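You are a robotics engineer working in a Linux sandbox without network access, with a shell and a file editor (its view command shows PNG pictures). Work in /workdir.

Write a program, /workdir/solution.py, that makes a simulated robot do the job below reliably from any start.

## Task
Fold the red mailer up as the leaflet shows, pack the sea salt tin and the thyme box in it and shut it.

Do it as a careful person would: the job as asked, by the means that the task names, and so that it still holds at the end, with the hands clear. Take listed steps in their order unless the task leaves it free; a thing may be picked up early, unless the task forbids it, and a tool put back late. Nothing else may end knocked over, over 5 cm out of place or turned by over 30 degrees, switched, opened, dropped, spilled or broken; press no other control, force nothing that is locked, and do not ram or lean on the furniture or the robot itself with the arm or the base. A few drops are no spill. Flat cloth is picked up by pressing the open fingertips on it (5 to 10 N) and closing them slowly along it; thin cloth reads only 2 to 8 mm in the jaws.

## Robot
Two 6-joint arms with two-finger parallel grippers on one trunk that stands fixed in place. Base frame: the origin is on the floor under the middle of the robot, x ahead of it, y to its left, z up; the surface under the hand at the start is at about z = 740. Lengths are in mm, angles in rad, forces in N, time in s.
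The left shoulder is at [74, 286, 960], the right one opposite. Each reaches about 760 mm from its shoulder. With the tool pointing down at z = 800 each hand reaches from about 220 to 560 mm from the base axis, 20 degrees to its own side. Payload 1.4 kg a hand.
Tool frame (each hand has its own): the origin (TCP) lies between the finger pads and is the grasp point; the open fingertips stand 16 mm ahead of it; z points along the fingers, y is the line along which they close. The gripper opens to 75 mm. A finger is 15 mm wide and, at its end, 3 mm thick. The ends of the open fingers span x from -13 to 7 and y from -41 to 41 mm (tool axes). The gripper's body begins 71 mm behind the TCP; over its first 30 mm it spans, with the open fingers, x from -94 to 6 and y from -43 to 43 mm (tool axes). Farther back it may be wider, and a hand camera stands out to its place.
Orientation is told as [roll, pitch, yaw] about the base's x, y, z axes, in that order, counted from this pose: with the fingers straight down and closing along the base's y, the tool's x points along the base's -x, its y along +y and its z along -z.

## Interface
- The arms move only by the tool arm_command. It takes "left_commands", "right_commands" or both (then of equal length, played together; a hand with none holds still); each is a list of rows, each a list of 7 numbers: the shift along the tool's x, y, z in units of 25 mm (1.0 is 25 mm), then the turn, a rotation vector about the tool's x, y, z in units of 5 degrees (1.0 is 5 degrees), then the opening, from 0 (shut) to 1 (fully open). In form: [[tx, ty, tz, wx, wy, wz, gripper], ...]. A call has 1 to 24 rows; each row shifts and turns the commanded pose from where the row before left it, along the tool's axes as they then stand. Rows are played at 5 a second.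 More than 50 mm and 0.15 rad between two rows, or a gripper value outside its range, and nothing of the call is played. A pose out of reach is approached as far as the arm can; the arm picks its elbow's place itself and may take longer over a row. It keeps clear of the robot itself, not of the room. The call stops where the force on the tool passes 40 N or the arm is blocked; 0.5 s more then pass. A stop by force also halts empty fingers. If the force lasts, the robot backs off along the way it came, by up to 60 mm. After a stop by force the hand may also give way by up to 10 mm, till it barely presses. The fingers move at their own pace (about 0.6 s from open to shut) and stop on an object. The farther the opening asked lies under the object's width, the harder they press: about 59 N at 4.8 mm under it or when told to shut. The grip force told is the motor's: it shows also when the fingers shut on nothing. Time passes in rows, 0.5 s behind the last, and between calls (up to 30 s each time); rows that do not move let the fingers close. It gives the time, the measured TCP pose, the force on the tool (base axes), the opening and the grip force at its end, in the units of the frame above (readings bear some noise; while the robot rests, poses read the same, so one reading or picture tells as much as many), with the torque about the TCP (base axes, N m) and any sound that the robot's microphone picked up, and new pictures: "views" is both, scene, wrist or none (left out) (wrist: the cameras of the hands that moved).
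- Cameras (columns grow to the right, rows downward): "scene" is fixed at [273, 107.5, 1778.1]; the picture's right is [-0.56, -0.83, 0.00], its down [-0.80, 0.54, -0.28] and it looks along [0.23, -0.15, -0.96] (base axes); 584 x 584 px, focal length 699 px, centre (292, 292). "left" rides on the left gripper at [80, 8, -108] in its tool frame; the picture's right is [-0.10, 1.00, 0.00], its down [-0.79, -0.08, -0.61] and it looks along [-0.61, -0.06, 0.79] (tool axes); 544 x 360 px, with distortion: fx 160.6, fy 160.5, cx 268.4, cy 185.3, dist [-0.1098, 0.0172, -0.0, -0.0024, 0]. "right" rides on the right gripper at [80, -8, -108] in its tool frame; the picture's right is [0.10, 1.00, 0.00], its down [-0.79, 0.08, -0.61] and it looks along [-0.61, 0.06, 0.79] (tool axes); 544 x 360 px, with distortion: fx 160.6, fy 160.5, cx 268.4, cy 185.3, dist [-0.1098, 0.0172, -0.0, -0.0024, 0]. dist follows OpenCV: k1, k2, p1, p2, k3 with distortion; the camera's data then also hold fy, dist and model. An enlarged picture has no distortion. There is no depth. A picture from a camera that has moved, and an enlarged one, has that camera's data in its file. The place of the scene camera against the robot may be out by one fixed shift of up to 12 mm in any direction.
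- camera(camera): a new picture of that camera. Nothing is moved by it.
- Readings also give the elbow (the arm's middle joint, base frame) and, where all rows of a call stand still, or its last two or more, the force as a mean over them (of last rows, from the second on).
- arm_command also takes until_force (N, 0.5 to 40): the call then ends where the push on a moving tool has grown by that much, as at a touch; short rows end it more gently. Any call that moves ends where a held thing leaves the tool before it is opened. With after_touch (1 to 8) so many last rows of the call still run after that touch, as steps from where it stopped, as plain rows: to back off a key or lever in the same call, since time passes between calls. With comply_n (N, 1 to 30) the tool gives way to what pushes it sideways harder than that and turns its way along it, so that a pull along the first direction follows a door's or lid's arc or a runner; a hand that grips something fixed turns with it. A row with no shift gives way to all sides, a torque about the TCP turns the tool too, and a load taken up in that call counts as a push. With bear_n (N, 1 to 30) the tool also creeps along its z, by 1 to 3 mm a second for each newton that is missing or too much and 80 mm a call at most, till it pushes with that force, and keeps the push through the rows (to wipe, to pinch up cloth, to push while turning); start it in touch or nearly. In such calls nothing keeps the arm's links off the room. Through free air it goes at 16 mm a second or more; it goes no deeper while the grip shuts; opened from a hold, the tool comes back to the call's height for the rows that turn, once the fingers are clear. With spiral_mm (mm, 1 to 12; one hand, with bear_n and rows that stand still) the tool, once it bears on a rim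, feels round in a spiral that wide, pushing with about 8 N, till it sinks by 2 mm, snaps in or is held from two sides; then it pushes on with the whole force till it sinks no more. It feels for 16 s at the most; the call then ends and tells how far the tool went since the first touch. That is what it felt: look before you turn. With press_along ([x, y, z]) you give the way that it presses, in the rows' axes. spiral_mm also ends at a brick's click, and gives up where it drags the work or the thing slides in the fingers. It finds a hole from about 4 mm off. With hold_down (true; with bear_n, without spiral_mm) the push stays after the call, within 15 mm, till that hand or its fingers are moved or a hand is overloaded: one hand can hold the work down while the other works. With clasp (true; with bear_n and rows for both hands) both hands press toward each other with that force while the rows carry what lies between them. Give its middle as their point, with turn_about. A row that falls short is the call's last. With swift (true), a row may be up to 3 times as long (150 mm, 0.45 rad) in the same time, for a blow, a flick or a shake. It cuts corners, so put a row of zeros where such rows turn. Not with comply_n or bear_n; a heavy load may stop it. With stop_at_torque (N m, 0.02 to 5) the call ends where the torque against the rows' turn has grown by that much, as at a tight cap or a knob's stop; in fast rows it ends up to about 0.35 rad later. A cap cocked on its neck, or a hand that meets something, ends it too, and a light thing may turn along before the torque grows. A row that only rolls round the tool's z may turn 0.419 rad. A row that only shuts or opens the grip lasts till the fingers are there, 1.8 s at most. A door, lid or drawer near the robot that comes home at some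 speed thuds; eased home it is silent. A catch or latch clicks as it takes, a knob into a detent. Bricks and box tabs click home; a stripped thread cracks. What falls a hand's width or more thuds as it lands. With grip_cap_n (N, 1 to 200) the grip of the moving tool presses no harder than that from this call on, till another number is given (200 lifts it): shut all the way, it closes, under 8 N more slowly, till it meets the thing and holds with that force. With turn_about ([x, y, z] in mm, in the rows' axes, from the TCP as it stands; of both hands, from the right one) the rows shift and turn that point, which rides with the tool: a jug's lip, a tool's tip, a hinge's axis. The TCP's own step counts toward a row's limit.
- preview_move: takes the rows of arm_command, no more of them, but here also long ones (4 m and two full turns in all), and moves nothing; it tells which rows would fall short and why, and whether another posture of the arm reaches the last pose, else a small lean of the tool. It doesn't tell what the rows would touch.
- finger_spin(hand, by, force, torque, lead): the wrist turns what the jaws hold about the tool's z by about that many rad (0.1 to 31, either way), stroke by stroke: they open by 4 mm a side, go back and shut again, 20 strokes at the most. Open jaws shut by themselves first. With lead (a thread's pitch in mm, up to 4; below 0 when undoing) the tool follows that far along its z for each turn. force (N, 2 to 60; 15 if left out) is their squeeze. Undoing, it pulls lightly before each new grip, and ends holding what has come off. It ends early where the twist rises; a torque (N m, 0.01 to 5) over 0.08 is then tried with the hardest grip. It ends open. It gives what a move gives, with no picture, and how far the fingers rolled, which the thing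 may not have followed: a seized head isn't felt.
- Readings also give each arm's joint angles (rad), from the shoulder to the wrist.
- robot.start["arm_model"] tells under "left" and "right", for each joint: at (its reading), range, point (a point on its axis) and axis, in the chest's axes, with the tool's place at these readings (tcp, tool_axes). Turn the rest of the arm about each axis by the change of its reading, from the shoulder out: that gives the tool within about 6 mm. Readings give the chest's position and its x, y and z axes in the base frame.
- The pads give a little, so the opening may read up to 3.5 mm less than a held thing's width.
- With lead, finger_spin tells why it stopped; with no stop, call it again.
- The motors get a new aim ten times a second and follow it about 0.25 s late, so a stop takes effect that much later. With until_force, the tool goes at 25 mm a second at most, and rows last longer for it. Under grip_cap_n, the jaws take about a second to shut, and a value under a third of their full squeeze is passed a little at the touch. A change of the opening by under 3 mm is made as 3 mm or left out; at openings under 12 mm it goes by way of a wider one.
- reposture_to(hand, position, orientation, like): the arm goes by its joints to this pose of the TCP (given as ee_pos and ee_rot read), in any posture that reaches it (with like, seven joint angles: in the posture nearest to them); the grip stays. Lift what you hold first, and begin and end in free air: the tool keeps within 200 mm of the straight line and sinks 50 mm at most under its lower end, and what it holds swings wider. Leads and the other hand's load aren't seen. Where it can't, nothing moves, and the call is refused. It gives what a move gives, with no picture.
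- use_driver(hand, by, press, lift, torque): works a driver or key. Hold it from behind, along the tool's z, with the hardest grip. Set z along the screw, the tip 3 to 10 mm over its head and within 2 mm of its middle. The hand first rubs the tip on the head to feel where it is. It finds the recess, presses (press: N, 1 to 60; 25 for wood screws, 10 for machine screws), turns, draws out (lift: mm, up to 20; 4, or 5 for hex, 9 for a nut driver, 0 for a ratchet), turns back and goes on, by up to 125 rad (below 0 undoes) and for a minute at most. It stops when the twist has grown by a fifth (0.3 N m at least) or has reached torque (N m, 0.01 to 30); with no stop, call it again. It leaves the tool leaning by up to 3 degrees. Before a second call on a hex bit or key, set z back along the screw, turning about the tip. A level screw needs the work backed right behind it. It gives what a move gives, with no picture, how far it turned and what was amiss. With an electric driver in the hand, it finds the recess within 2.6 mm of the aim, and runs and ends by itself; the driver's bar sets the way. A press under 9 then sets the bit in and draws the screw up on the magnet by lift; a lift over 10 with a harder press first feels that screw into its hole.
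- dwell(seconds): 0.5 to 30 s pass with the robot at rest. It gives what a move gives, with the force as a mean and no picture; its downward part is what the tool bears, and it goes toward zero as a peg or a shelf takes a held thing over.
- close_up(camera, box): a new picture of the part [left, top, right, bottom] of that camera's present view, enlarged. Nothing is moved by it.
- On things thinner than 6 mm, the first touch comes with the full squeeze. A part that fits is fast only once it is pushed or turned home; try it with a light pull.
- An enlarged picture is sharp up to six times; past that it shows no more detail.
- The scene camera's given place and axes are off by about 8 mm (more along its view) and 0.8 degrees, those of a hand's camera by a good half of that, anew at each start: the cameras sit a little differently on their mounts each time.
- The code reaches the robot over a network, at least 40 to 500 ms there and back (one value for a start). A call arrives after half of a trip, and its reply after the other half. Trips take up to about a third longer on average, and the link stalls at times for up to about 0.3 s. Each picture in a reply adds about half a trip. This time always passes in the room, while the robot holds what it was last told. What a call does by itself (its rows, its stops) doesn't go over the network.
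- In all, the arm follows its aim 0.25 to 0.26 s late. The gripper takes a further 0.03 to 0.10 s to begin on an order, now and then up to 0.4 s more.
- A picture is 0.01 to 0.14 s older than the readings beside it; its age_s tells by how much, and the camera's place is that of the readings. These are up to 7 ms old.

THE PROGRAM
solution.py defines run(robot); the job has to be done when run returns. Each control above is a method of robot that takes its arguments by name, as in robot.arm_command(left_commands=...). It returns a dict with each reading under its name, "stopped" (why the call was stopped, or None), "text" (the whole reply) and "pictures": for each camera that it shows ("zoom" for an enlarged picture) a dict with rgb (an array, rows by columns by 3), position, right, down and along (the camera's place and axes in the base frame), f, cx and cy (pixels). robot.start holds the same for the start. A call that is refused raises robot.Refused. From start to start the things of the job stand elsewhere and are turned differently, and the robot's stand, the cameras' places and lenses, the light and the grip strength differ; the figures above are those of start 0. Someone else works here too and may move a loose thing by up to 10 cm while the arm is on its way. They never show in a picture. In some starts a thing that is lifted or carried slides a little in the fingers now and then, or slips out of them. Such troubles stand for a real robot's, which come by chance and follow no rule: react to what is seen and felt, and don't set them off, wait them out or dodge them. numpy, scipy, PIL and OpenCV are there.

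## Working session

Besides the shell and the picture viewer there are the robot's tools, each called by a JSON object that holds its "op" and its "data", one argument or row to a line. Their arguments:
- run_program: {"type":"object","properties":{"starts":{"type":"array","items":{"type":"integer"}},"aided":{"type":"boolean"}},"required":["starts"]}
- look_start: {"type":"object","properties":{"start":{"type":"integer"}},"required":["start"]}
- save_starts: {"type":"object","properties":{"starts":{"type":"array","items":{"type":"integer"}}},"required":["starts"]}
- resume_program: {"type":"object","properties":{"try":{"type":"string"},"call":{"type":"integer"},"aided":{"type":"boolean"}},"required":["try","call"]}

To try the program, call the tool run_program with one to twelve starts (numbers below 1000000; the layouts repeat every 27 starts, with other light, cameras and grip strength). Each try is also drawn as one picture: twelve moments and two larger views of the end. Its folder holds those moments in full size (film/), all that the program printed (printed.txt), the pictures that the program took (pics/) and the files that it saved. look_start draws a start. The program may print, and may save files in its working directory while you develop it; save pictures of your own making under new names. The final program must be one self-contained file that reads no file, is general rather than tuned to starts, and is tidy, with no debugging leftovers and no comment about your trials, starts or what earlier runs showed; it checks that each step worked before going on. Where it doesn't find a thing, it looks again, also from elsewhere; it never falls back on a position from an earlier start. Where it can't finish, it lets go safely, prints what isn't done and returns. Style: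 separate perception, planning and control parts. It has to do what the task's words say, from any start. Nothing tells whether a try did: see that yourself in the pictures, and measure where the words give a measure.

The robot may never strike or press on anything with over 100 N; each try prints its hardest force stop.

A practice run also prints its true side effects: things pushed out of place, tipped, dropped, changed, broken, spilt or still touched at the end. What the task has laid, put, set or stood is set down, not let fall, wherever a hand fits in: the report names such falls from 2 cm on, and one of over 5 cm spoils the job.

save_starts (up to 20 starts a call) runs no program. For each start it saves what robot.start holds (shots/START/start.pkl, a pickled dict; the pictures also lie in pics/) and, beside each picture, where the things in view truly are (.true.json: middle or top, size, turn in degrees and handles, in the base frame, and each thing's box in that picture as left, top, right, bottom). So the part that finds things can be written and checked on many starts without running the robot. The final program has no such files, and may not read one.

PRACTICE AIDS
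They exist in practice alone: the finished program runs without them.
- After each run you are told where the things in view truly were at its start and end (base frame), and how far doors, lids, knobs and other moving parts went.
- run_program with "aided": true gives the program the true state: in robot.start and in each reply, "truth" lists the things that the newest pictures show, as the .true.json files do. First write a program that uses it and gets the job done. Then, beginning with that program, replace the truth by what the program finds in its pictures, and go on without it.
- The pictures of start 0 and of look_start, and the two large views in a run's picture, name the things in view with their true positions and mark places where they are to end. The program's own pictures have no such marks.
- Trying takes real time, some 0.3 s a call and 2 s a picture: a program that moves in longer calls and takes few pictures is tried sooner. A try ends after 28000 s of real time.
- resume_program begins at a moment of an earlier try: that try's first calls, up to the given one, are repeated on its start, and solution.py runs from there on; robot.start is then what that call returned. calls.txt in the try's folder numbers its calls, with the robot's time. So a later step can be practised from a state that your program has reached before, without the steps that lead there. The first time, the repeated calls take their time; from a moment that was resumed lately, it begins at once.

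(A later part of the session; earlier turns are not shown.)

```bash
cd /workdir && cat src/plan.py src/blank.py
```

```text
# ---------------------------------------------------------------- planning
# Hand poses are given in the mailer's frame for the right hand (s = 1) and mirrored for the left (s = -1).

Move = collections.namedtuple('Move', 'goal gap force at step rows', defaults=(None, None, (0, 0, 0), TIP, 30, 1))

SURVEYS = [(430, -60, 200, 20, 0, -90), (330, 130, 170, 10, -25, -90), (230, 20, 170, 0, 0, -90)]
WATCH = (230, 30, 130, 25, 0, -90)
PEEK = (125, -15, 100, 15, 0, -150)
CALIBRATION = [(20, 40, 70, 10, -20, 35), (110, -50, 110, 10, 20, 15), (20, 60, 120, -20, -35, -60),
               (0, 40, 70, -20, -20, -145), (100, -30, 80, 45, 25, -165), (100, -40, 120, 35, -30, -130),
               (-20, 70, 70, 45, -30, -130), WATCH]
DRAG_SPOTS = np.array([(u, v, BOARD) for u in range(-130, 131, 20) for v in (-30, 0, 30)]
                      + [(u, v, BOARD) for u in (-195, -175, 175, 195) for v in (-25, 0, 25)]
                      + [(u, v, BOARD) for u in range(-60, 61, 20) for v in (-85, -65, 70, 95, 130, 160, 190)])

# panel: (hand, where one finger presses, way to the edge, side of the camera, lean, distance to the edge, swing)
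FLIPS = {('inner', 1): (1, (152, 0), X, -Y, 8, 61, 45), 'front': (1, (40, -47), -Y, X, 15, 60, 45),
         'back': (1, (100, 45), Y, X, 15, 63, 48), ('inner', -1): (-1, (-152, 0), -X, -Y, 12, 61, 45)}

# The hand's (outward lean, backward lean, heading, height) as it pushes an ear through 0, 70 and 140 degrees.
EAR_HAND = {'back_ear': [(46, 2, -91, 17), (38, -35, -95, 16), (12, -42, -85, 15)],
            'front_ear': [(34, -14, 18, 17), (44, -2, 8, 16), (37, 3, -13, 15)]}
WING_HAND = [(51, 2, -92), (52, -14, -95), (42, -44, -104), (35, -50, -106)]


def tilted(s, u, v, w, out, back, heading, at=TIP):
    """The hand with its point at (u, v, w), leaning outward and toward the lid, its camera on the heading's side."""
    rot = rotvec(np.radians([-back, s * out, 0])) @ turn(Z, 270 + s * (heading - 90)) @ TOOL_DOWN
    return pose(rot, [s * u, v, w] - rot @ at)


def pointing(point, z, x, at=TIP):
    """The hand with its point at a place, its fingers along z and its camera toward x."""
    z = unit(z)
    y = unit(np.cross(z, x))
    rot = np.stack([np.cross(y, z), y, z], 1)
    return pose(rot, point - rot @ at)


def slanted(point, bearing, slope, camera=1):
    """The hand reaching a point from a bearing and at a slope, with its camera to one side."""
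    body = turn(Z, bearing) @ turn(Y, -slope) @ X
    return pointing(point, -body, camera * turn(Z, bearing - 90) @ X)


def up(height, tool):
    return shift(height * Z) @ tool


def back_off(distance, tool):
    return tool @ shift(-distance * Z)


def blend(a, b, share, at=TIP):
    """A pose between two others; the point at goes straight."""
    rot = a[:3, :3] @ rotvec(rotlog(a[:3, :3].T @ b[:3, :3]) * share)
    return pose(rot, apply(a, at) * (1 - share) + apply(b, at) * share - rot @ at)


def mix(a, b, share):
    return blend(a, b, np.clip(share, 0, 1), np.zeros(3))


def lookup(x, xs, rows):
    return [np.interp(x, xs, column) for column in zip(*rows)]


def in_thirds(rows):
    return [lookup(k / 3, range(len(rows)), rows) for k in range(3 * len(rows) - 2)]


def spot_of(where):
    return {'x': where[0, 3], 'y': where[1, 3], 'yaw': np.degrees(np.arctan2(where[1, 0], where[0, 0]))}


def apart(a, b):
    """How far two places on the counter differ, a degree counting as two millimetres."""
    change = spot_of(inverse(a) @ b)
    return np.linalg.norm([change['x'], change['y'], 2 * change['yaw']])


def crease_moment(length, angle):
    """What it takes (N mm) to hold a crease at an angle."""
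    return 0.9 * length * np.clip(angle / 40, 0, 1)


class Bench:
    """Where on the counter each stage of the work is done."""

    def __init__(self, edge, taken):
        self.edge, self.taken = edge, taken
        room = room_from(taken) - room_from(~taken)
        far = np.vstack([outline for where in self.flat_places(0, 0) for outline in self.flat_outlines(where)])
        points = np.vstack([far[far[:, 0] > 200], [(10, 300, 0), (10, -300, 0)]])
        needs = np.r_[[6] * (len(points) - 2), 75, 75]

        def cost(spot):
            lack = np.maximum(0, needs - room[cell_of(points + (*spot, 0))])
            return lack[:-2].max() ** 2 + (lack[-2:] ** 2).sum() + 0.1 * ((spot[0] - 390) ** 2 + spot[1] ** 2)

        nearest = max(edge + 74, 350)
        x, y = min(itertools.product(np.arange(nearest, max(nearest, 390) + 1, 4), range(-80, 81, 5)), key=cost)
        self.flip, _, self.swing, self.push = self.flat_places(x, y)
        self.fold, self.pack = place(max(400, edge + 68), y, -90), place(max(420, edge + 72), 0, -90)

    @staticmethod
    def flat_places(x, y):
        return place(x, y, -113), place(x - 12, y, -97), place(min(x - 30, 365), y, -72), place(x - 15, y + 10, -126)

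    @staticmethod
    def flat_outlines(where):
        return footprint({**FLAT, **spot_of(where)})

    def next_stroke(self, now):
        """Where one drag should take the flat blank. It makes large turns about its middle, clear of the leaflet."""
        yaw, left = spot_of(now)['yaw'], spot_of(inverse(now) @ self.flip)['yaw']
        if abs(left) < 62:
            return self.flip
        middle = self.flip[:3, 3] + 20 * X
        if np.linalg.norm(apply(now, 45 * Y) - middle) < 45:
            yaw += left / np.ceil(abs(left) / 58)
        return place(*middle[:2], yaw) @ shift(-45 * Y)

    def needed(self, now):
        """The cells that the blank and the hands will pass over."""
        way = [now]
        while way[-1] is not self.flip:
            way.append(self.next_stroke(way[-1]))
        way += [self.swing, self.push]
        hulls = [np.vstack(self.flat_outlines(mix(a, b, k / 4))) for a, b in zip(way, way[1:]) for k in range(1, 5)]
        zones = [(self.fold, (-290, -110), (290, 60)), (self.fold, (-130, 0), (130, 300)),
                 (self.push, (90, 130), (200, 220)), (self.flip, (-90, -165), (60, 0))]
        hulls += [apply(where, corners((*low, 0), (*high, 0))) for where, low, high in zones]
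        return np.any([cover(hull) for hull in hulls], 0)

    def parking(self, model, now, needed):
        """A place for an item out of the way and within reach, lying along the way to the arm."""
        room = room_from(needed | self.taken | (MAP[..., 0] < self.edge))
        reach = MAP[..., :2] - model.kin.base[:2]
        distance = np.linalg.norm(reach, axis=2)
        merit = (np.minimum(room, 68) - 0.02 * np.linalg.norm(MAP - now[:3, 3], axis=2)
                 - np.abs(distance - distance.clip(290, 560)) - np.maximum(0, np.abs(reach[..., 1]) - 170))
        best = np.unravel_index(merit.argmax(), merit.shape)
        return place(*MAP[best][:2], np.degrees(np.arctan2(*reach[best][::-1])) - 90)


def item_corners(item, where):
    return apply(where, corners((-item.width / 2, -item.length / 2, 0), (item.width / 2, item.length / 2, 0)))


ITEM_GRASP = tilted(1, 0, -9, 5, 0, -30, -90)


def easier_end(model, where, state):
    """The item's frame, turned so that the hand reaches its grasp best, clear of the mailer; None if neither way."""
    raised = np.array([point[:2] for point in np.vstack(footprint(state)) if point[2] > COUNTER + 30] + [(0, 0)])

    def ease(option):
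        bulk = apply(option @ ITEM_GRASP, [(100, 0, -110), (0, 0, -85), (-80, 0, -60)])
        clearance = np.linalg.norm(bulk[:, None, :2] - raised, axis=2).min()
        return min(clearance / 100 - 0.45, *(model.ease(up(height, option @ ITEM_GRASP)) for height in (0, 70)))

    best = max(where, where @ pose(turn(Z, 180)), key=ease)
    return best if ease(best) > 0.12 else None


def pull_path(model, where):
    """Poses in which a fingertip on top of an item slides it to where the arm grasps at ease."""
    reach = where[:2, 3] - model.kin.base[:2]
    distance, way = np.linalg.norm(reach), unit([*reach, 0])
    travel = np.clip(400 - distance, -150, 70)
    return [slanted(where[:3, 3] + ITEM_HEIGHT * Z + way * step, np.degrees(np.arctan2(-way[1], -way[0])),
                    np.interp(distance + step, [220, 450, 740], [105, 80, 25]), -np.sign(model.kin.base[1]))
            for step in np.linspace(0, travel, 7)]


def drag_paths(state, goal):
    """For each hand, the poses in which its fingertip takes a flat part of the blank along to the goal."""
    poses = panel_poses(state)
    raised = [panel[3].astype(np.float32) for name, panel in PANELS.items() if poses[name][2, 2] < 0.998]
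    spots = [spot for spot in DRAG_SPOTS if all(cv2.pointPolygonTest(r, tuple(spot[:2]), True) < -12 for r in raised)]
    ways = np.array([apply(mix(footing(state), goal, k / 6), spots) for k in range(7)])
    cost = {s: (np.linalg.norm(ways[..., :2] - (395, -s * 150), axis=2) ** 4).mean(0) for s in (-1, 1)}
    between = (ways[:, :, None, 1] - ways[:, None, :, 1]).min(0)
    total = cost[-1][:, None] + cost[1] + 1e7 * np.maximum(0, 190 - between) ** 2
    return {s: [pointing(point, (max(0, point[0] - 430) / 300, s * max(0.3, 0.5 + s * point[1] / 400), -1),
                         (-1, -0.4 * s, 0)) for point in ways[:, spot]]
            for s, spot in zip((-1, 1), np.unravel_index(total.argmin(), total.shape))}


def flip_moves(name):
    """One finger holds the blank down; the other squeezes a flap's edge, and swings up till the crease yields."""
    _, spot, out, camera, lean, length, swing = FLIPS[name]
    z = turn(np.cross(Z, camera), lean) @ -Z
    finger, wide, middle = -np.sign(np.cross(z, camera) @ out), min(STROKE, length + 12), np.array([6, 0, 16])

    def pressing(gap):
        return middle + finger * (gap / 2 + 1.5) * Y

    def hand(angle, gap, height=0):
        point = np.array([*spot, BOARD + height])
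        return about(point, turn(np.cross(out, Z), angle)) @ pointing(point, z, camera, pressing(gap))

    at = pressing(length + 6)
    return {'approach': [Move(hand(-2, wide, 60), wide, at=middle), Move(hand(-2, wide, 8), at=middle, step=12)],
            'press': [Move(hand(-2, wide), at=middle, step=3), Move(force=-15 * Z, at=middle, rows=3)],
            'squeeze': [Move(gap=length - 11, force=-15 * Z, at=middle, rows=0),
                        Move(hand(-2, length + 6), force=-25 * Z, at=at, rows=5)],
            'swing': [Move(hand(swing, length + 6), force=-25 * Z, at=at)],
            'release': [Move(at=at, rows=2), Move(hand(swing - 3, wide, 8), wide, at=at, rows=3),
                        Move(hand(swing - 35, wide, 60))]}


def front_moves(angle, swing, rest):
    """The left hand forks the front wall's raised edge, and folds it over while it turns the blank into reach."""
    pitch, gap = 52, 32
    depth = np.clip((60 * sincos(angle)[0] - 6) / sincos(pitch)[0], 6, 22)

    def hand(fold, where=np.eye(4)):
        grasp = pointing((-32, depth - 112.5, BOARD / 2), (*sincos(28), 0), -X)
        return where @ panel_poses({'front': fold})['front'] @ grasp

    tips = apply(hand(pitch), corners((-4, -gap / 2 - 2.5, 16), (6, gap / 2 + 2.5, 16)))
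    lowest = tips[tips[:, 2].argmin()]
    fork = shift((0, -108.5 - lowest[1], 2 - lowest[2])) @ hand(pitch)
    return {'approach': [Move(up(30, back_off(60, fork)), gap), Move(back_off(25, fork), step=15)],
            'fork': [Move(fork, step=6)],
            'grasp': [Move(gap=0, rows=0), Move(hand(pitch), force=-2 * Z, rows=4)],
            'fold': [Move(up(1, hand(min(fold, 151), mix(np.eye(4), swing, (fold - 50) / 80))), force=-fold / 40 * Z)
                     for fold in range(60, 161, 10)],
            'return': [Move(up(1, hand(fold, mix(swing, rest, (146 - fold) / 60)))) for fold in (125, 105, 85)],
            'release': [Move(gap=30, rows=2), Move(back_off(60, hand(85, rest)))]}


BACK_HOLDER = slanted((-80, -22, BOARD), 200, 34, -1)


def back_push(angle):
    sine, cosine = sincos(angle)
    radius = np.interp(angle, [30, 70], [100, 54])
    point = (np.interp(angle, [30, 80], [70, -10]), HALF_DEPTH + radius * cosine + 4 * sine,
             BOARD / 2 + radius * sine - 4 * cosine)
    hand = slanted(point, np.interp(angle, [30, 60, 90, 140], [22, 42, 56, 58]),
                   np.interp(angle, [38, 60, 90, 140], [17, 22, 38, 62]))
    return Move(hand, force=np.array([0, -sine, cosine]) * crease_moment(170, angle) / radius, step=10)


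def back_moves():
    """The right hand gets under the raised lid and pushes the back wall over, in stages."""
    return {'approach': [Move(slanted((190, 170, 70), 20, 45), 0), Move(slanted((160, 185, 12), 15, 28))],
            'enter': [Move(slanted((112, 174, 12), 15, 28), step=12), Move(slanted((92, 162, 36), 20, 19), step=10)],
            'stages': [[back_push(angle) for angle in range(max(28, end - 20), end + 1, 10)]
                       for end in (38, 68, 98, 128)],
            'release': [Move(back_push(angle).goal, step=10) for angle in (125, 100, 70)]
            + [Move(slanted((170, 120, 80), 25, 35))]}


def on_front_wall(s, angle):
    """The grasp by which a hand moves the mailer and holds it down."""
    return panel_poses({'front': angle})['front'] @ pointing((s * 48, -96, BOARD / 2), (*sincos(-s * 44), 0), s * X)


def flap_moves(s, push, now, stages, entry):
    """A fingertip comes from the side behind a flap, pushes it round in stages, and follows it back."""
    start = push(min(-35, now - 25), 42).goal
    return {'approach': [Move(shift((s * u, v, w)) @ start, 0) for u, v, w in entry] + [Move(start, step=15)],
            'stages': [[push(angle) for angle in stage] for stage in stages],
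            'release': [Move(push(angle).goal, step=12) for angle in (stages[-1][-1] - 20, 115, 90, 60)]
            + [Move(shift((s * 60, 0, 30)) @ push(60).goal)]}


def ear_moves(name, s, state):
    end = 1 if name == 'back_ear' else -1

    def push(angle, radius=38):
        sine, cosine = sincos(angle)
        *leans, height = lookup(angle, [0, 70, 140], EAR_HAND[name])
        way = np.array([-s * sine, -end * cosine, -0.5 * np.clip(angle / 100 - 0.4, 0, 1)])
        return Move(tilted(s, 85 + radius * cosine + 5 * sine, end * (55 - radius * sine + 5 * cosine), height, *leans),
                    force=way * crease_moment(55, angle) / radius, step=10)

    stages = [range(-20, 41, 15), (55, 70, 85), (100, 115), (130, 145)]
    return flap_moves(s, push, state[name, s], stages, [(40, 0, 78), (40, 0, 8)])


def wing_moves(s, state, limit):
    lid = panel_poses(state)['lid'] @ inverse(panel_poses({'back': 90})['lid'])

    def push(angle, radius=36):
        sine, cosine = sincos(angle)
        point = apply(lid, (77 + radius * cosine + 5 * sine, HALF_DEPTH - radius * sine + 5 * cosine, 108))
        return Move(tilted(s, *point, *lookup(angle, [0, 70, 140, 170], WING_HAND)),
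                    force=np.array([-s * sine, -cosine, 0]) * crease_moment(90, angle) / radius, step=10)

    stages = [range(-8, 83, 15), np.linspace(97, limit, 5), [limit]]
    return flap_moves(s, push, state['wing', s], stages, [(80, -60, 10), (50, 0, 10)])


def upright_moves(s):
    """A push on the lid's wing from behind stands the back wall up straight."""
    def hand(u, v, w):
        return tilted(s, u, v, w, 50, -8, -80)

    beside = Move(tilted(s, 180, 20, 140, 40, -15, -60), 0)
    return {'push': [beside, Move(hand(168, 115, 135)), Move(hand(108, 115, 128)), Move(hand(108, 48, 130), step=10)],
            'release': [Move(hand(108, 85, 135), step=10), Move(hand(168, 95, 135)), beside]}


def side_moves(s, state):
    """A finger lifts a side, rolls its inner wall over the ears, and the jaws draw the tabs into their slots."""
    def finger(u, w, tilt, gap, force=(0, 0), **pace):
        v, lean = lookup(u, [100, 190], [(-12, -25), (-2, -12)])
        at = np.array([1, s * gap / 2, 16])
        return Move(about((s * u, 0, w), turn(Y, s * tilt)) @ tilted(s, u, v, w, 0, lean, -90, at), gap,
                    (s * force[0], 0, force[1]), at, **pace)

    def roll(distance, rows, effort=1):
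        """The finger stays on one point of the inner wall through rows of (outer, top, inner, tilt, gap)."""
        moves = []
        for outer, top, inner, tilt, gap in in_thirds(rows):
            if curled:
                top, inner = max(top, state['top', s]), max(inner, min(50, state['inner', s]))
            wall = panel_poses({('outer', s): outer, ('top', s): top, ('inner', s): inner})['inner', s]
            u, _, w = apply(wall, (s * (156 + distance), 0, -2))
            sine, cosine = sincos(min(175, outer + top + inner / 2))
            push = effort * (crease_moment(105, outer) / (68 + distance) + crease_moment(70, 2 * top) / (distance + 7))
            moves.append(finger(s * u, w, tilt, gap, (-push * sine, push * cosine), step=12))
        return moves

    curled = state['outer', s] > 22
    return {'approach': [finger(235, 60, 45, 0), finger(228, 8, 56, 0)],
            'enter': [finger(203, 8, 56, 0, step=8)],
            'raise': [] if curled else roll(44, [(0, 0, 20, 56, 0), (25, 5, 30, 56, 0), (55, 5, 30, 56, 0),
                                                 (82, 5, 30, 50, 0)]),
            'lower': ([] if curled else roll(44, [(82, 5, 30, 50, 0), (55, 2, 25, 56, 0), (28, 0, 20, 56, 0)], 0))
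            + roll(12, [(28, 0, 20, 56, 10)], 0),
            'stages': [roll(12, [(28, 0, 20, 56, 10), (60, 2, 22, 52, 40), (86, 5, 25, 35, 40)]),
                       roll(12, [(86, 5, 25, 35, 40), (88, 40, 40, 32, 35), (90, 95, 50, 25, 30)])],
            'above': [finger(150, 110, 0, 48), finger(58, 85, 0, 48)],
            'straddle': [finger(58, 46, 0, 48, (0, -2), rows=5), finger(56, 12, 0, 48, (1, -2), step=6)],
            'narrow': [finger(65, 13, 0, 30, rows=3)],
            'squeeze': [finger(85, 13, 0, 0, rows=3), finger(85, 13, 0, 0, rows=6)],
            'ease': [finger(85, 12, 0, 0, rows=5)],
            'draw': [finger(85, 7, 0, 0, (0, -force), rows=5) for force in (12, 18, 24)],
            'regrip': [finger(80, 12, 0, 18, rows=4), finger(80, 20, 0, 18, rows=2), finger(85, 20, 0, 0, rows=7)]}


def on_wall_top(s):
    return tilted(s, 81.5, -10, 65, 0, -25, -90, np.array([4, 0, 16]))


def berth(item):
    """An item's place in the box: against the back wall, leaving a gap in front for the tuck."""
    return shift((item.side * 33, 49.5 - item.length / 2, BOARD))


def pack_moves(item, grasp):
    """The item goes in tilted, so that the outer finger clears the side wall."""
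    def hand(u, v, height):
        return pose(turn(Y, -item.side * 12), (item.side * u, v, 8 + height)) @ grasp

    v = berth(item)[1, 3] + 1.5
    return {'beside': [Move(shift((item.side * 205, -25, 10)) @ grasp)],
            'over': [Move(hand(190, -25, 60)), Move(hand(130, -25, 72)), Move(hand(34, -20, 72))],
            'align': [Move(hand(33, 2, 64), step=12)],
            'lower': [Move(hand(33, 2, 3), step=8), Move(hand(33, v, 2), rows=2)],
            'rest': [Move(hand(33, v, 0), force=-3 * Z, rows=2)],
            'release': [Move(gap=item.width - 3, force=-3 * Z, rows=0), Move(gap=item.width + 8, rows=3),
                        Move(hand(33, v, 70), step=15), Move(hand(60, -40, 85))]}


def on_tuck(s, lid, tuck, back=90):
    grasp = pointing((s * 36, 248, BOARD / 2), (*sincos(180 + s * 58), 0), s * X)
    return panel_poses({'back': back, 'lid': lid, 'tuck': tuck})['tuck'] @ grasp


def tuck_moves(s):
    """The lid is leaned back while the tuck is bent, so that the hand hardly has to turn."""
    folds = [(np.interp(tuck, [0, 40, 80, 115], [-2, -5, -20, -45]), tuck) for tuck in range(15, 116, 10)]
    return {'fold': [Move(on_tuck(s, lid, tuck), force=turn(X, lid) @ Y * min(2.6, tuck / 25)) for lid, tuck in folds],
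            'return': [Move(on_tuck(s, lid, tuck)) for lid, tuck in ((-30, 100), (-15, 85), (-5, 70))]}


WALL_HOLDER = tilted(-1, 85, -15, 65, 35, -10, -90)


def lid_moves(state):
    """The jaws pinch lid and tuck into a V and steer the tuck in behind the front wall; one finger presses home."""
    def finger(point, tilt, gap, which, force=(0, 0, 0), **pace):
        at = np.array([4, which * (gap / 2 + 1), 16])
        return Move(about(point, turn(X, tilt)) @ tilted(1, *point, 30, 0, 0, at), gap, force, at, **pace)

    def spot(panel, v, lid, tuck=0):
        return apply(panel_poses({'back': 90, 'lid': lid, 'tuck': tuck})[panel], (0, v, -1))

    def bend(lid, tuck, tilt, gap=62, share=1, rows=1):
        point = spot('tuck', 250, lid, tuck)
        levers = np.cross(X, point - [spot('lid', 113.6, lid), spot('lid', 215.2, lid)])
        moments = crease_moment(180, 1.5 * (lid - state['lid'])), share * crease_moment(144, tuck - state['tuck'])
        return finger(point, tilt, gap, 1, np.linalg.solve([X, *levers], [0, *moments]), step=8, rows=rows)

    def steer(lid, rows=1):
        return bend(lid, 118, max(-12, lid - 28), 39, 0.6, rows)

    def press(lid, tilt, gap, force, **pace):
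        return finger(spot('lid', 181, lid), tilt, gap, -1, -force * Z, **pace)

    lid, tuck, leaning = state['lid'], state['tuck'], max(10, state['lid'] + 6)
    start, away = spot('tuck', 250, lid, tuck), turn(X, lid + tuck) @ Y
    rows = [(lid, tuck, 15), (lid + 4, 95, 5), (leaning, 118, max(-12, leaning - 28))]
    return {'approach': [finger(start + offset, 15, 62, 1) for offset in (25 * away + (130, 0, 15), 15 * away)],
            'bend': [bend(*row) for row in in_thirds(rows)],
            'pinch': [steer(leaning, 6)],
            'steer': [[steer(angle) for angle in angles] for angles in (np.linspace(leaning, 46, 7), range(50, 71, 4))],
            'change': [press(72, 24, 46, 4, rows=3), press(73, 15, 70, 4, rows=3)],
            'above': [finger((u, -5, 115), 15, 70, -1) for u in (130, 0)],
            'lower': [press(angle, 15, 70, 5) for angle in range(75, 91, 3)],
            'press': [press(90, 15, 70, 20, rows=12)]}


# ---------------------------------------------------------------- the mailer
# Mailer frame: origin under the middle of its floor, u to the right, v toward the lid, w up.

COUNTER = 740.0
BOARD = 3.0
HALF_DEPTH = 52.5

# name: (parent, point on the crease, direction of the crease, outline), all in the flat blank.
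CENTRAL = {
    'floor': (None, None, None, [(88.2, -52.5), (88.2, 52.5)]),
    'front': ('floor', (0, -52.5), (-1, 0), [(0, -101.6), (6, -103.4), (9.7, -107.3), (11, -112.5),
                                            (85, -112.5), (85, -52.5)]),
    'back': ('floor', (0, 52.5), (1, 0), [(85, 52.5), (85, 113.6)]),
    'lid': ('back', (0, 113.6), (1, 0), [(77, 113.6), (77, 215.2)]),
    'tuck': ('lid', (0, 215.2), (1, 0), [(72.1, 215.2), (72.1, 247.6), (70.5, 255.5), (66.3, 262.2),
                                        (58.4, 267.6), (50.2, 269.2)]),
}
LATERAL = {
    'outer': ('floor', (88.2, 0), (0, -1), [(88.2, -52.3), (93.3, -53.7), (149.3, -53.7), (149.3, 53.7),
                                           (93.3, 53.7), (88.2, 52.3)]),
    'top': ('outer', (149.3, 0), (0, -1), [(149.3, -49.4), (156, -49.1), (156, 49.1), (149.3, 49.4)]),
    'inner': ('top', (156, 0), (0, -1), [(156, -49.1), (214, -46.4), (214, 46.4), (156, 49.1)]),
    'front_ear': ('front', (85, 0), (0, -1), [(85, -110.6), (107.3, -109.3), (132.6, -94.9), (132.6, -59.6),
                                             (128.8, -55.8), (85, -55.8)]),
    'back_ear': ('back', (85, 0), (0, -1), [(85, 55.8), (128.8, 55.8), (132.6, 59.6), (132.6, 94.9),
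                                           (107.3, 109.3), (85, 110.6)]),
    'wing': ('lid', (77, 0), (0, -1), [(77, 116.3), (85.5, 117.4), (94.3, 121), (103.3, 127.4), (110.8, 134.6),
                                      (120, 146), (128.1, 158.4), (128.1, 189.5), (77, 208)]),
}


def all_panels():
    """Both halves of the blank; the panels of the sides are named (name, -1) and (name, 1)."""
    panels = {}
    for name, (parent, point, axis, half) in CENTRAL.items():
        outline = half + [(-u, v) for u, v in half[::-1] if u]
        panels[name] = (parent, point, axis, np.array(outline, float))
    for name, (parent, point, axis, outline) in LATERAL.items():
        for s in (-1, 1):
            panels[name, s] = (parent if parent in CENTRAL else (parent, s), (s * point[0], 0), (0, s * axis[1]),
                               np.array([(s * u, v) for u, v in outline[::s]], float))
    return panels


PANELS = all_panels()
HINGES = list(PANELS)[1:]
FREEDOMS = ['x', 'y', 'lift', 'yaw', 'tip', 'roll'] + HINGES
FLAT = dict.fromkeys(FREEDOMS, 0.0)


def place(x, y, yaw):
    return pose(turn(Z, yaw), [x, y, COUNTER])


def footing(state):
    return place(state['x'], state['y'], state['yaw'])


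def frame(state):
    """The pose of the mailer's floor. A half-made mailer may tip about its back or front crease."""
    tilt = rotvec(np.radians([-state['tip'], state['roll'], 0]))
    return footing(state) @ shift(state['lift'] * Z) @ about(np.copysign(HALF_DEPTH, state['tip']) * Y, tilt)


def panel_poses(angles):
    """For each panel the pose that takes it from the flat blank to its folded place (angles in degrees)."""
    poses = {'floor': np.eye(4)}
    for name in HINGES:
        parent, point, axis, _ = PANELS[name]
        poses[name] = poses[parent] @ about((*point, BOARD / 2), turn((*axis, 0), angles.get(name, 0)))
    return poses


def border_points(spacing=5):
    """Points round all panels of the blank: panel number, place, outward normal, and whether on a cut edge."""
    rows = []
    outlines = [panel[3].astype(np.float32) for panel in PANELS.values()]
    for number, outline in enumerate(outlines):
        for a, b in zip(outline, np.roll(outline, -1, 0)):
            count = int(np.linalg.norm(b - a) / spacing)
            normal = unit([b[1] - a[1], a[0] - b[0]])
            for point in a + np.outer(np.arange(count) + 0.5, b - a) / max(count, 1):
                cut = all(cv2.pointPolygonTest(other, tuple(point + normal), False) < 0 for other in outlines)
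                on_tab = abs(point[0]) > 213 and 14 < abs(point[1]) < 40
                if not on_tab:
                    rows.append((number, (*point, BOARD / 2), (*normal, 0), cut))
    return [np.array(column) for column in zip(*rows)]


def hangs_on(name, hinge):
    return name is not None and (name == hinge or hangs_on(PANELS[name][0], hinge))


# An item's frame: origin under its middle, y along its length. Its hue weighs red, green and blue.
Item = collections.namedtuple('Item', 'name side width length label hue')
ITEMS = [Item('sea salt tin', -1, 52, 84, (42, 73), (-1, 0, 1)),
         Item('thyme box', 1, 48, 90, (39, 79), (-0.8, 1.2, -0.4))]
ITEM_HEIGHT = 18.0
```

```bash
cd /workdir && cat src/arm.py src/ctl.py src/eyes.py
```

```text
# ---------------------------------------------------------------- model of an arm

TIP = np.array([0, 0, 16.0])
STROKE = 75.0
STIFFNESS = np.array([80, 80, 80, 10, 10, 10.0])            # N m per rad
FRICTION = np.array([0.6, 0.4, 0.48, 0.16, 0.16, 0.145])    # N m
FRICTION_SHARE = np.array([0.15, 0.176, 0.176, 0.06, 0.1, 0.1])
DROOP = np.array([0, 0.67, 0.2, 0, 0, 0])                   # mrad per N m of the arm's weight
STAND_EDGE, STAND_LEVEL, STAND_HALF = 159.0, 832.0, 38.0    # the beam that the arms stand on, with a margin
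FINGER = np.array([(x, y, z) for z, back, thick in ((17, -6, 4), (-25, -50, 18), (-48, -92, 28), (-71, -92, 28))
                   for x in (back, 8) for y in (-1, thick)], float)
HAND = [corners((-94, -48, -101), (6, 48, -66)), corners((-80, -36, -200), (-8, 36, -101)),
        corners((0, -12, -138), (70, 12, -115)), corners((60, -26, -138), (104, 26, -96))]
BALL = unit(np.vstack([corners((-1, -1, -1), (1, 1, 1)), np.eye(3), -np.eye(3)]))


def camera_pose(picture):
    axes = np.transpose([picture['right'], picture['down'], picture['along']])
    return pose(Rotation.from_matrix(axes).as_matrix(), picture['position'])


def nudge(errors):
    """A small shift (mm) and turn (mrad) of a camera in its own axes."""
    return pose(rotvec(errors[3:6] / 1000), errors[:3])


def nudge_effects(camera):
    return np.kron(np.diag([1, 0.001]), camera[:3, :3])


class ArmModel:
    """Where hand and camera truly are, given the motors' angles and the arm's errors."""

    OFFSET, SAG, PLAY, BASE, MOUNT = slice(0, 6), slice(6, 12), slice(12, 18), slice(18, 21), slice(21, 27)
    MEAN = [0] * 6 + [0, 1, 2, 5, 3, 0] + [-3.8, -2, -1, -1, -1.5, -1.3] + [0] * 9
    SPREAD = [25] * 6 + [0.01, 1, 1.5, 4, 4, 1] + [1] * 6 + [5] * 3 + [6] * 3 + [7] * 3

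    def __init__(self, side, start):
        self.kin = Kinematics(start['arm_model'][side], np.array([0, 0, round(start['chest position'][2])]))
        self.errors = np.array(self.MEAN, float)
        self.mount = inverse(read_pose(start, side)) @ camera_pose(start['pictures'][side])

    def torques(self, q, force=(0, 0, 0), at=TIP):
        """Joint torques from the arm's weight, and those that make the tool's point push with a force."""
        tool, points, axes = self.kin.chain(q)
        masses = np.array([0, 1.4, 1.0, 0.45, 0.4, 0.7])
        centres = np.vstack([(points[:4] + points[1:5]) / 2, points[5], apply(tool, [-40, 0, -90])])
        beyond = np.triu(np.tile(masses, (6, 1)))
        moments = (beyond @ centres - beyond.sum(1)[:, None] * points) / 1000
        weight = -9.81 * (moments[:, 1] * axes[:, 0] - moments[:, 0] * axes[:, 1])
        return weight, np.cross(axes, (apply(tool, at) - points) / 1000) @ np.asarray(force, float)

    def bend(self, load, sense, errors):
        return (errors[self.OFFSET] + errors[self.SAG] * load + errors[self.PLAY] * sense) / 1000

    def true_pose(self, motors, sense, force=(0, 0, 0), at=TIP):
        weight, push = self.torques(motors, force, at)
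        q = motors + self.bend(weight - push, sense, self.errors)
        return shift(self.errors[self.BASE]) @ self.kin.forward(q)

    def camera(self, motors, sense, force, at):
        """The camera's true pose, and how each error shifts (3 rows) and turns (3 rows) it."""
        load = np.subtract(*self.torques(motors, force, at))
        tool, points, axes = self.kin.chain(motors + self.bend(load, sense, self.errors))
        camera = tool @ self.mount @ nudge(self.errors[self.MOUNT])
        joints = np.vstack([np.cross(axes, camera[:3, 3] - points).T, axes.T]) / 1000
        effects = np.hstack([joints, joints * load, joints * sense, np.eye(6, 3), nudge_effects(camera)])
        return shift(self.errors[self.BASE]) @ camera, effects

    def solids(self, tool, gap):
        """Convex pieces that enclose hand and arm."""
        points = self.kin.chain(self.joints(tool)[0])[1] + self.errors[self.BASE]
        finger = FINGER + gap / 2 * Y
        return ([apply(tool, part) for part in (finger, finger * (1, -1, 1), *HAND)]
                + [np.vstack([a + 52 * BALL, b + 52 * BALL]) for a, b in zip(points[1:4], points[2:5])])

    def joints(self, tool):
        return self.kin.solve(shift(-self.errors[self.BASE]) @ tool)

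    def nearest(self, tool, at):
        """Joint angles for a pose; where the wrist is at its limit, the hand turns a little about its point."""
        for _ in range(6):
            q = self.joints(tool)[0]
            excess = (q - q.clip(*(self.kin.range + (0.08, -0.08)).T))[3:]
            if np.abs(excess).max() < 0.005:
                break
            tool = about(apply(tool, at), rotvec(-0.8 * excess @ self.kin.chain(q)[2][3:])) @ tool
        return q

    def ease(self, tool):
        """The room (rad) that the joints have left at a pose, or less if it is too near the stand."""
        q, room = self.joints(tool)
        return min(room, 0.5 - (self.off_the_stand(q) - self.kin.forward(q))[0, 3] / 10)

    def order(self, q, sense, force, at):
        """The motor angles to ask for, so that the links come to rest at q and push with the force."""
        weight, push = self.torques(q, force, at)
        friction = FRICTION + FRICTION_SHARE * np.abs(weight - push)
        motors = q - self.bend(weight - push, sense, self.errors) - DROOP * weight / 1000
        return (motors + (push + friction * sense) / STIFFNESS).clip(*(self.kin.range + (0.02, -0.02)).T)

    def off_the_stand(self, q):
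        """The tool pose at q, moved ahead as far as wrist, hand and camera need to clear the robot's stand."""
        tool, points, _ = self.kin.chain(q)
        centres = np.vstack([points[3:5], apply(tool, [(-44, 0, -85), (86, 0, -122)])])
        radii = np.array([54, 64, 74, 32.0])
        height = np.maximum(0, np.abs(centres[:, 2] - STAND_LEVEL) - STAND_HALF)
        reach = np.sqrt(np.maximum(0, radii ** 2 - height ** 2)) - 3 * np.maximum(0, height - radii)
        return shift(X * max(0, (STAND_EDGE + reach - centres[:, 0]).max())) @ tool


# ---------------------------------------------------------------- control

class Trouble(Exception):
    """Something did not go as planned."""


def steps_between(a, b, length, angle):
    return int(max(np.linalg.norm(a[:3, 3] - b[:3, 3]) / length,
                   np.linalg.norm(rotlog(a[:3, :3].T @ b[:3, :3])) / angle)) + 1


def pace(a, b, count):
    """The shares of a move at which its rows end: even, but shorter as the hand comes down to the counter."""
    top, bottom = apply(a, TIP)[2] - COUNTER, apply(b, TIP)[2] - COUNTER
    shares = [0.0]
    while shares[-1] < 1 - 1e-6:
        height = top + (bottom - top) * shares[-1]
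        shares.append(shares[-1] + min(1 / count, max(4, height / 4) / max(top - bottom, 1)))
    return np.array(shares[1:]) / shares[-1]


def within_limits(poses, plan):
    """The plan with each step that is too long for one row cut up."""
    out = []
    for step in plan:
        count = max(steps_between(a, b, 47, 0.145) for a, (b, _) in zip(poses, step))
        out += [[(blend(a, b, k / count), gap) for a, (b, gap) in zip(poses, step)] for k in range(1, count)] + [step]
        poses = [b for b, _ in step]
    return out


class Arm:
    """Turns true poses and forces of one hand into rows, making up for the joints' friction and softness."""

    def __init__(self, side, start):
        self.side = side
        self.model = ArmModel(side, start)
        self.rows = []
        self.sense = np.zeros(6)
        self.force, self.at = np.zeros(3), TIP
        self.gap = STROKE
        self.read(start)
        self.restart()

    def read(self, reply):
        self.reading = read_pose(reply, self.side)
        self.motors = self.model.kin.solve(self.reading)[0]
        self.width = reply[self.side + '_finger_gap']
        self.felt = np.array(reply[self.side + '_wrist_force'])

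    def restart(self):
        """Go on from the measured pose, as the robot does after a stop."""
        self.command = self.reading
        self.sense, self.trim, self.force = np.zeros(6), np.zeros(6), np.zeros(3)
        self.aim = self.pose

    @property
    def pose(self):
        return self.model.true_pose(self.motors, self.sense, self.force, self.at)

    def to(self, goal=None, gap=None, force=(0, 0, 0), at=TIP, step=30.0, rows=1):
        """Queue a straight move; gap and force change evenly along it, or at once if it is to have no rows."""
        goal = self.aim if goal is None else goal
        gap = self.gap if gap is None else gap
        force, at = np.asarray(force, float), np.asarray(at, float)
        last = self.model.nearest(self.aim, self.at)
        for share in pace(self.aim, goal, max(rows, steps_between(self.aim, goal, step, 0.11))) if rows else ():
            q = self.model.nearest(blend(self.aim, goal, share, at), at)
            self.sense = np.clip(self.sense + (q - last) * 700, -1, 1)
            self.trim = self.trim * np.exp(-np.abs(q - last).max() / 0.3)
            last = q
            order = self.model.order(q, self.sense, self.force + (force - self.force) * share,
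                                     self.at + (at - self.at) * share)
            self.queue(self.model.off_the_stand(order + self.trim), self.gap + (gap - self.gap) * share)
        self.aim, self.gap, self.force, self.at = goal, gap, force, at
        return self

    def queue(self, command, gap):
        self.rows.append((command, gap))

    def row(self, command, gap):
        """The robot's row from the pose last asked for to the next."""
        change = inverse(self.command) @ command
        self.command = command
        return [*(change[:3, 3] / 25).tolist(), *(np.degrees(rotlog(change[:3, :3])) / 5).tolist(),
                float(np.clip(gap / STROKE, 0, 1))]

    def miss(self):
        """How far the tool's working point is from its aim."""
        return apply(self.pose, self.at) - apply(self.aim, self.at)

    def correct(self, gain=0.8):
        """Queue a row that takes up what the joints lack of the aim."""
        q = self.model.nearest(self.aim, self.at)
        lack = q - self.model.joints(self.pose)[0]
        turning = (lack * self.sense < 0.7 * np.abs(lack)) & (np.abs(lack) > 0.004)
        self.sense = np.where(turning, 0.85 * np.sign(lack), self.sense)
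        self.trim = self.trim + lack * np.where(turning, 0.4 * gain, gain)
        return self.to(force=self.force, at=self.at)


class Rig:
    """Both arms and the link to the robot."""

    def __init__(self, robot):
        self.robot = robot
        self.arms = {-1: Arm('left', robot.start), 1: Arm('right', robot.start)}
        self.clicks = 0

    def play(self, **options):
        """Send the queued moves of both arms together."""
        busy = [arm for arm in self.arms.values() if arm.rows]
        count = max((len(arm.rows) for arm in busy), default=0)
        plan = [[arm.rows[min(k, len(arm.rows) - 1)] for arm in busy] for k in range(count)]
        for arm in busy:
            arm.rows = []
        while plan:
            plan = within_limits([arm.command for arm in busy], plan)
            rows = {arm.side + '_commands': [arm.row(*step[n]) for step in plan[:24]] for n, arm in enumerate(busy)}
            reply = self.ask('arm_command', **rows, **options)
            stop = reply['stopped'] or ('a pose was out of reach' if 'out of reach' in reply['text'] else '')
            slip = re.search(r'row (\d+).*left the tool', stop)
            if stop and not slip:
                for arm in busy:
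                    arm.restart()
                raise Trouble(stop)
            for arm in busy if slip else ():
                arm.command = arm.reading
            plan = plan[min(int(slip[1]), len(plan) - 1) if slip else 24:]

    def ask(self, control, **arguments):
        """Call one of the robot's controls, and note the readings and sounds that come back."""
        try:
            reply = getattr(self.robot, control)(**arguments)
        except self.robot.Refused as refusal:
            raise Trouble(refusal) from None
        self.clicks += sum(line.count('click') for line in reply['text'].splitlines() if line.startswith('heard'))
        for arm in self.arms.values():
            if arm.side + '_ee_pos' in reply:
                arm.read(reply)
        return reply

    def settle(self, *arms, within=1.5, tries=4):
        """Play, then correct until the hands are at their aims."""
        self.play()
        for _ in range(tries):
            off = [arm.correct() for arm in arms if np.linalg.norm(arm.miss()) > within]
            if not off:
                break
            self.play()


class Eyes:
    """Takes pictures, and knows where each camera truly is."""

    SCENE_SPREAD = [7] * 3 + [12] * 3

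    def __init__(self, rig):
        self.rig = rig
        self.hands = {arm.side: arm for arm in rig.arms.values()}
        self.lenses = rig.robot.start['pictures']
        self.scene_errors = np.zeros(6)

    def locate_scene(self):
        camera = camera_pose(self.lenses['scene']) @ nudge(self.scene_errors)
        return camera, nudge_effects(camera)

    def locator(self, name, picture=None):
        if name == 'scene':
            return self.locate_scene
        arm = self.hands[name]
        motors = arm.model.kin.solve(camera_pose(picture) @ inverse(arm.model.mount))[0] if picture else arm.motors
        return functools.partial(arm.model.camera, motors, arm.sense, arm.force, arm.at)

    def view(self, name, points=None):
        """A whole picture, or a close-up of some points; None if these are out of the camera's sight."""
        self.rig.play()
        if points is None:
            picture = self.rig.ask('camera', camera=name)['pictures'][name]
        else:
            size = np.array(self.lenses[name]['rgb'].shape[1::-1])
            pixels = project(self.lenses[name], apply(inverse(self.locator(name)()[0]), points))
            low, high = np.clip(pixels.min(0) - 15, 0, size), np.clip(pixels.max(0) + 15, 0, size)
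            if (high - low).min() < 35:
                return None
            picture = self.rig.ask('close_up', camera=name, box=[int(n) for n in (*low, *high)])['pictures']['zoom']
        solids = [solid for arm in self.hands.values() for solid in arm.model.solids(arm.pose, arm.width)]
        return View(name, picture, self.locator(name, picture), solids)

    def views(self, points=None, *sides):
        """What the scene camera and the cameras of the hands, or of one, show."""
        names = ['scene'] + [self.rig.arms[s].side for s in sides or self.rig.arms]
        return [view for name in names if (view := self.view(name, points))]

    def calibrate(self, views):
        """Fit the errors of arms and cameras to views of the flat blank. Gives its state, if all views agree."""
        unknown = {'scene': (self.scene_errors, self.SCENE_SPREAD),
                   **{name: (arm.model.errors, arm.model.SPREAD) for name, arm in self.hands.items()}}
        before = [errors.copy() for errors, _ in unknown.values()]
        guess = search_mailer(views[:3], FLAT)
        spreads = {**dict.fromkeys(FREEDOMS, 0.01), 'x': 30, 'y': 30, 'yaw': 10, **dict.fromkeys(HINGES, 0.1)}
        state, tally = fit_mailer(views, guess, guess, spreads, (40, 30, 24, 16, 10, 6, 4, 3, 2, 2), unknown)
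        if (tally[:, 0] + 10 > 0.55 * tally[:, 1]).all() and tally[:, 0].sum() > 0.75 * tally[:, 1].sum():
            for arm in self.hands.values():
                arm.aim = arm.pose
            return state
        for (errors, _), old in zip(unknown.values(), before):
            errors[:] = old
        return None
```

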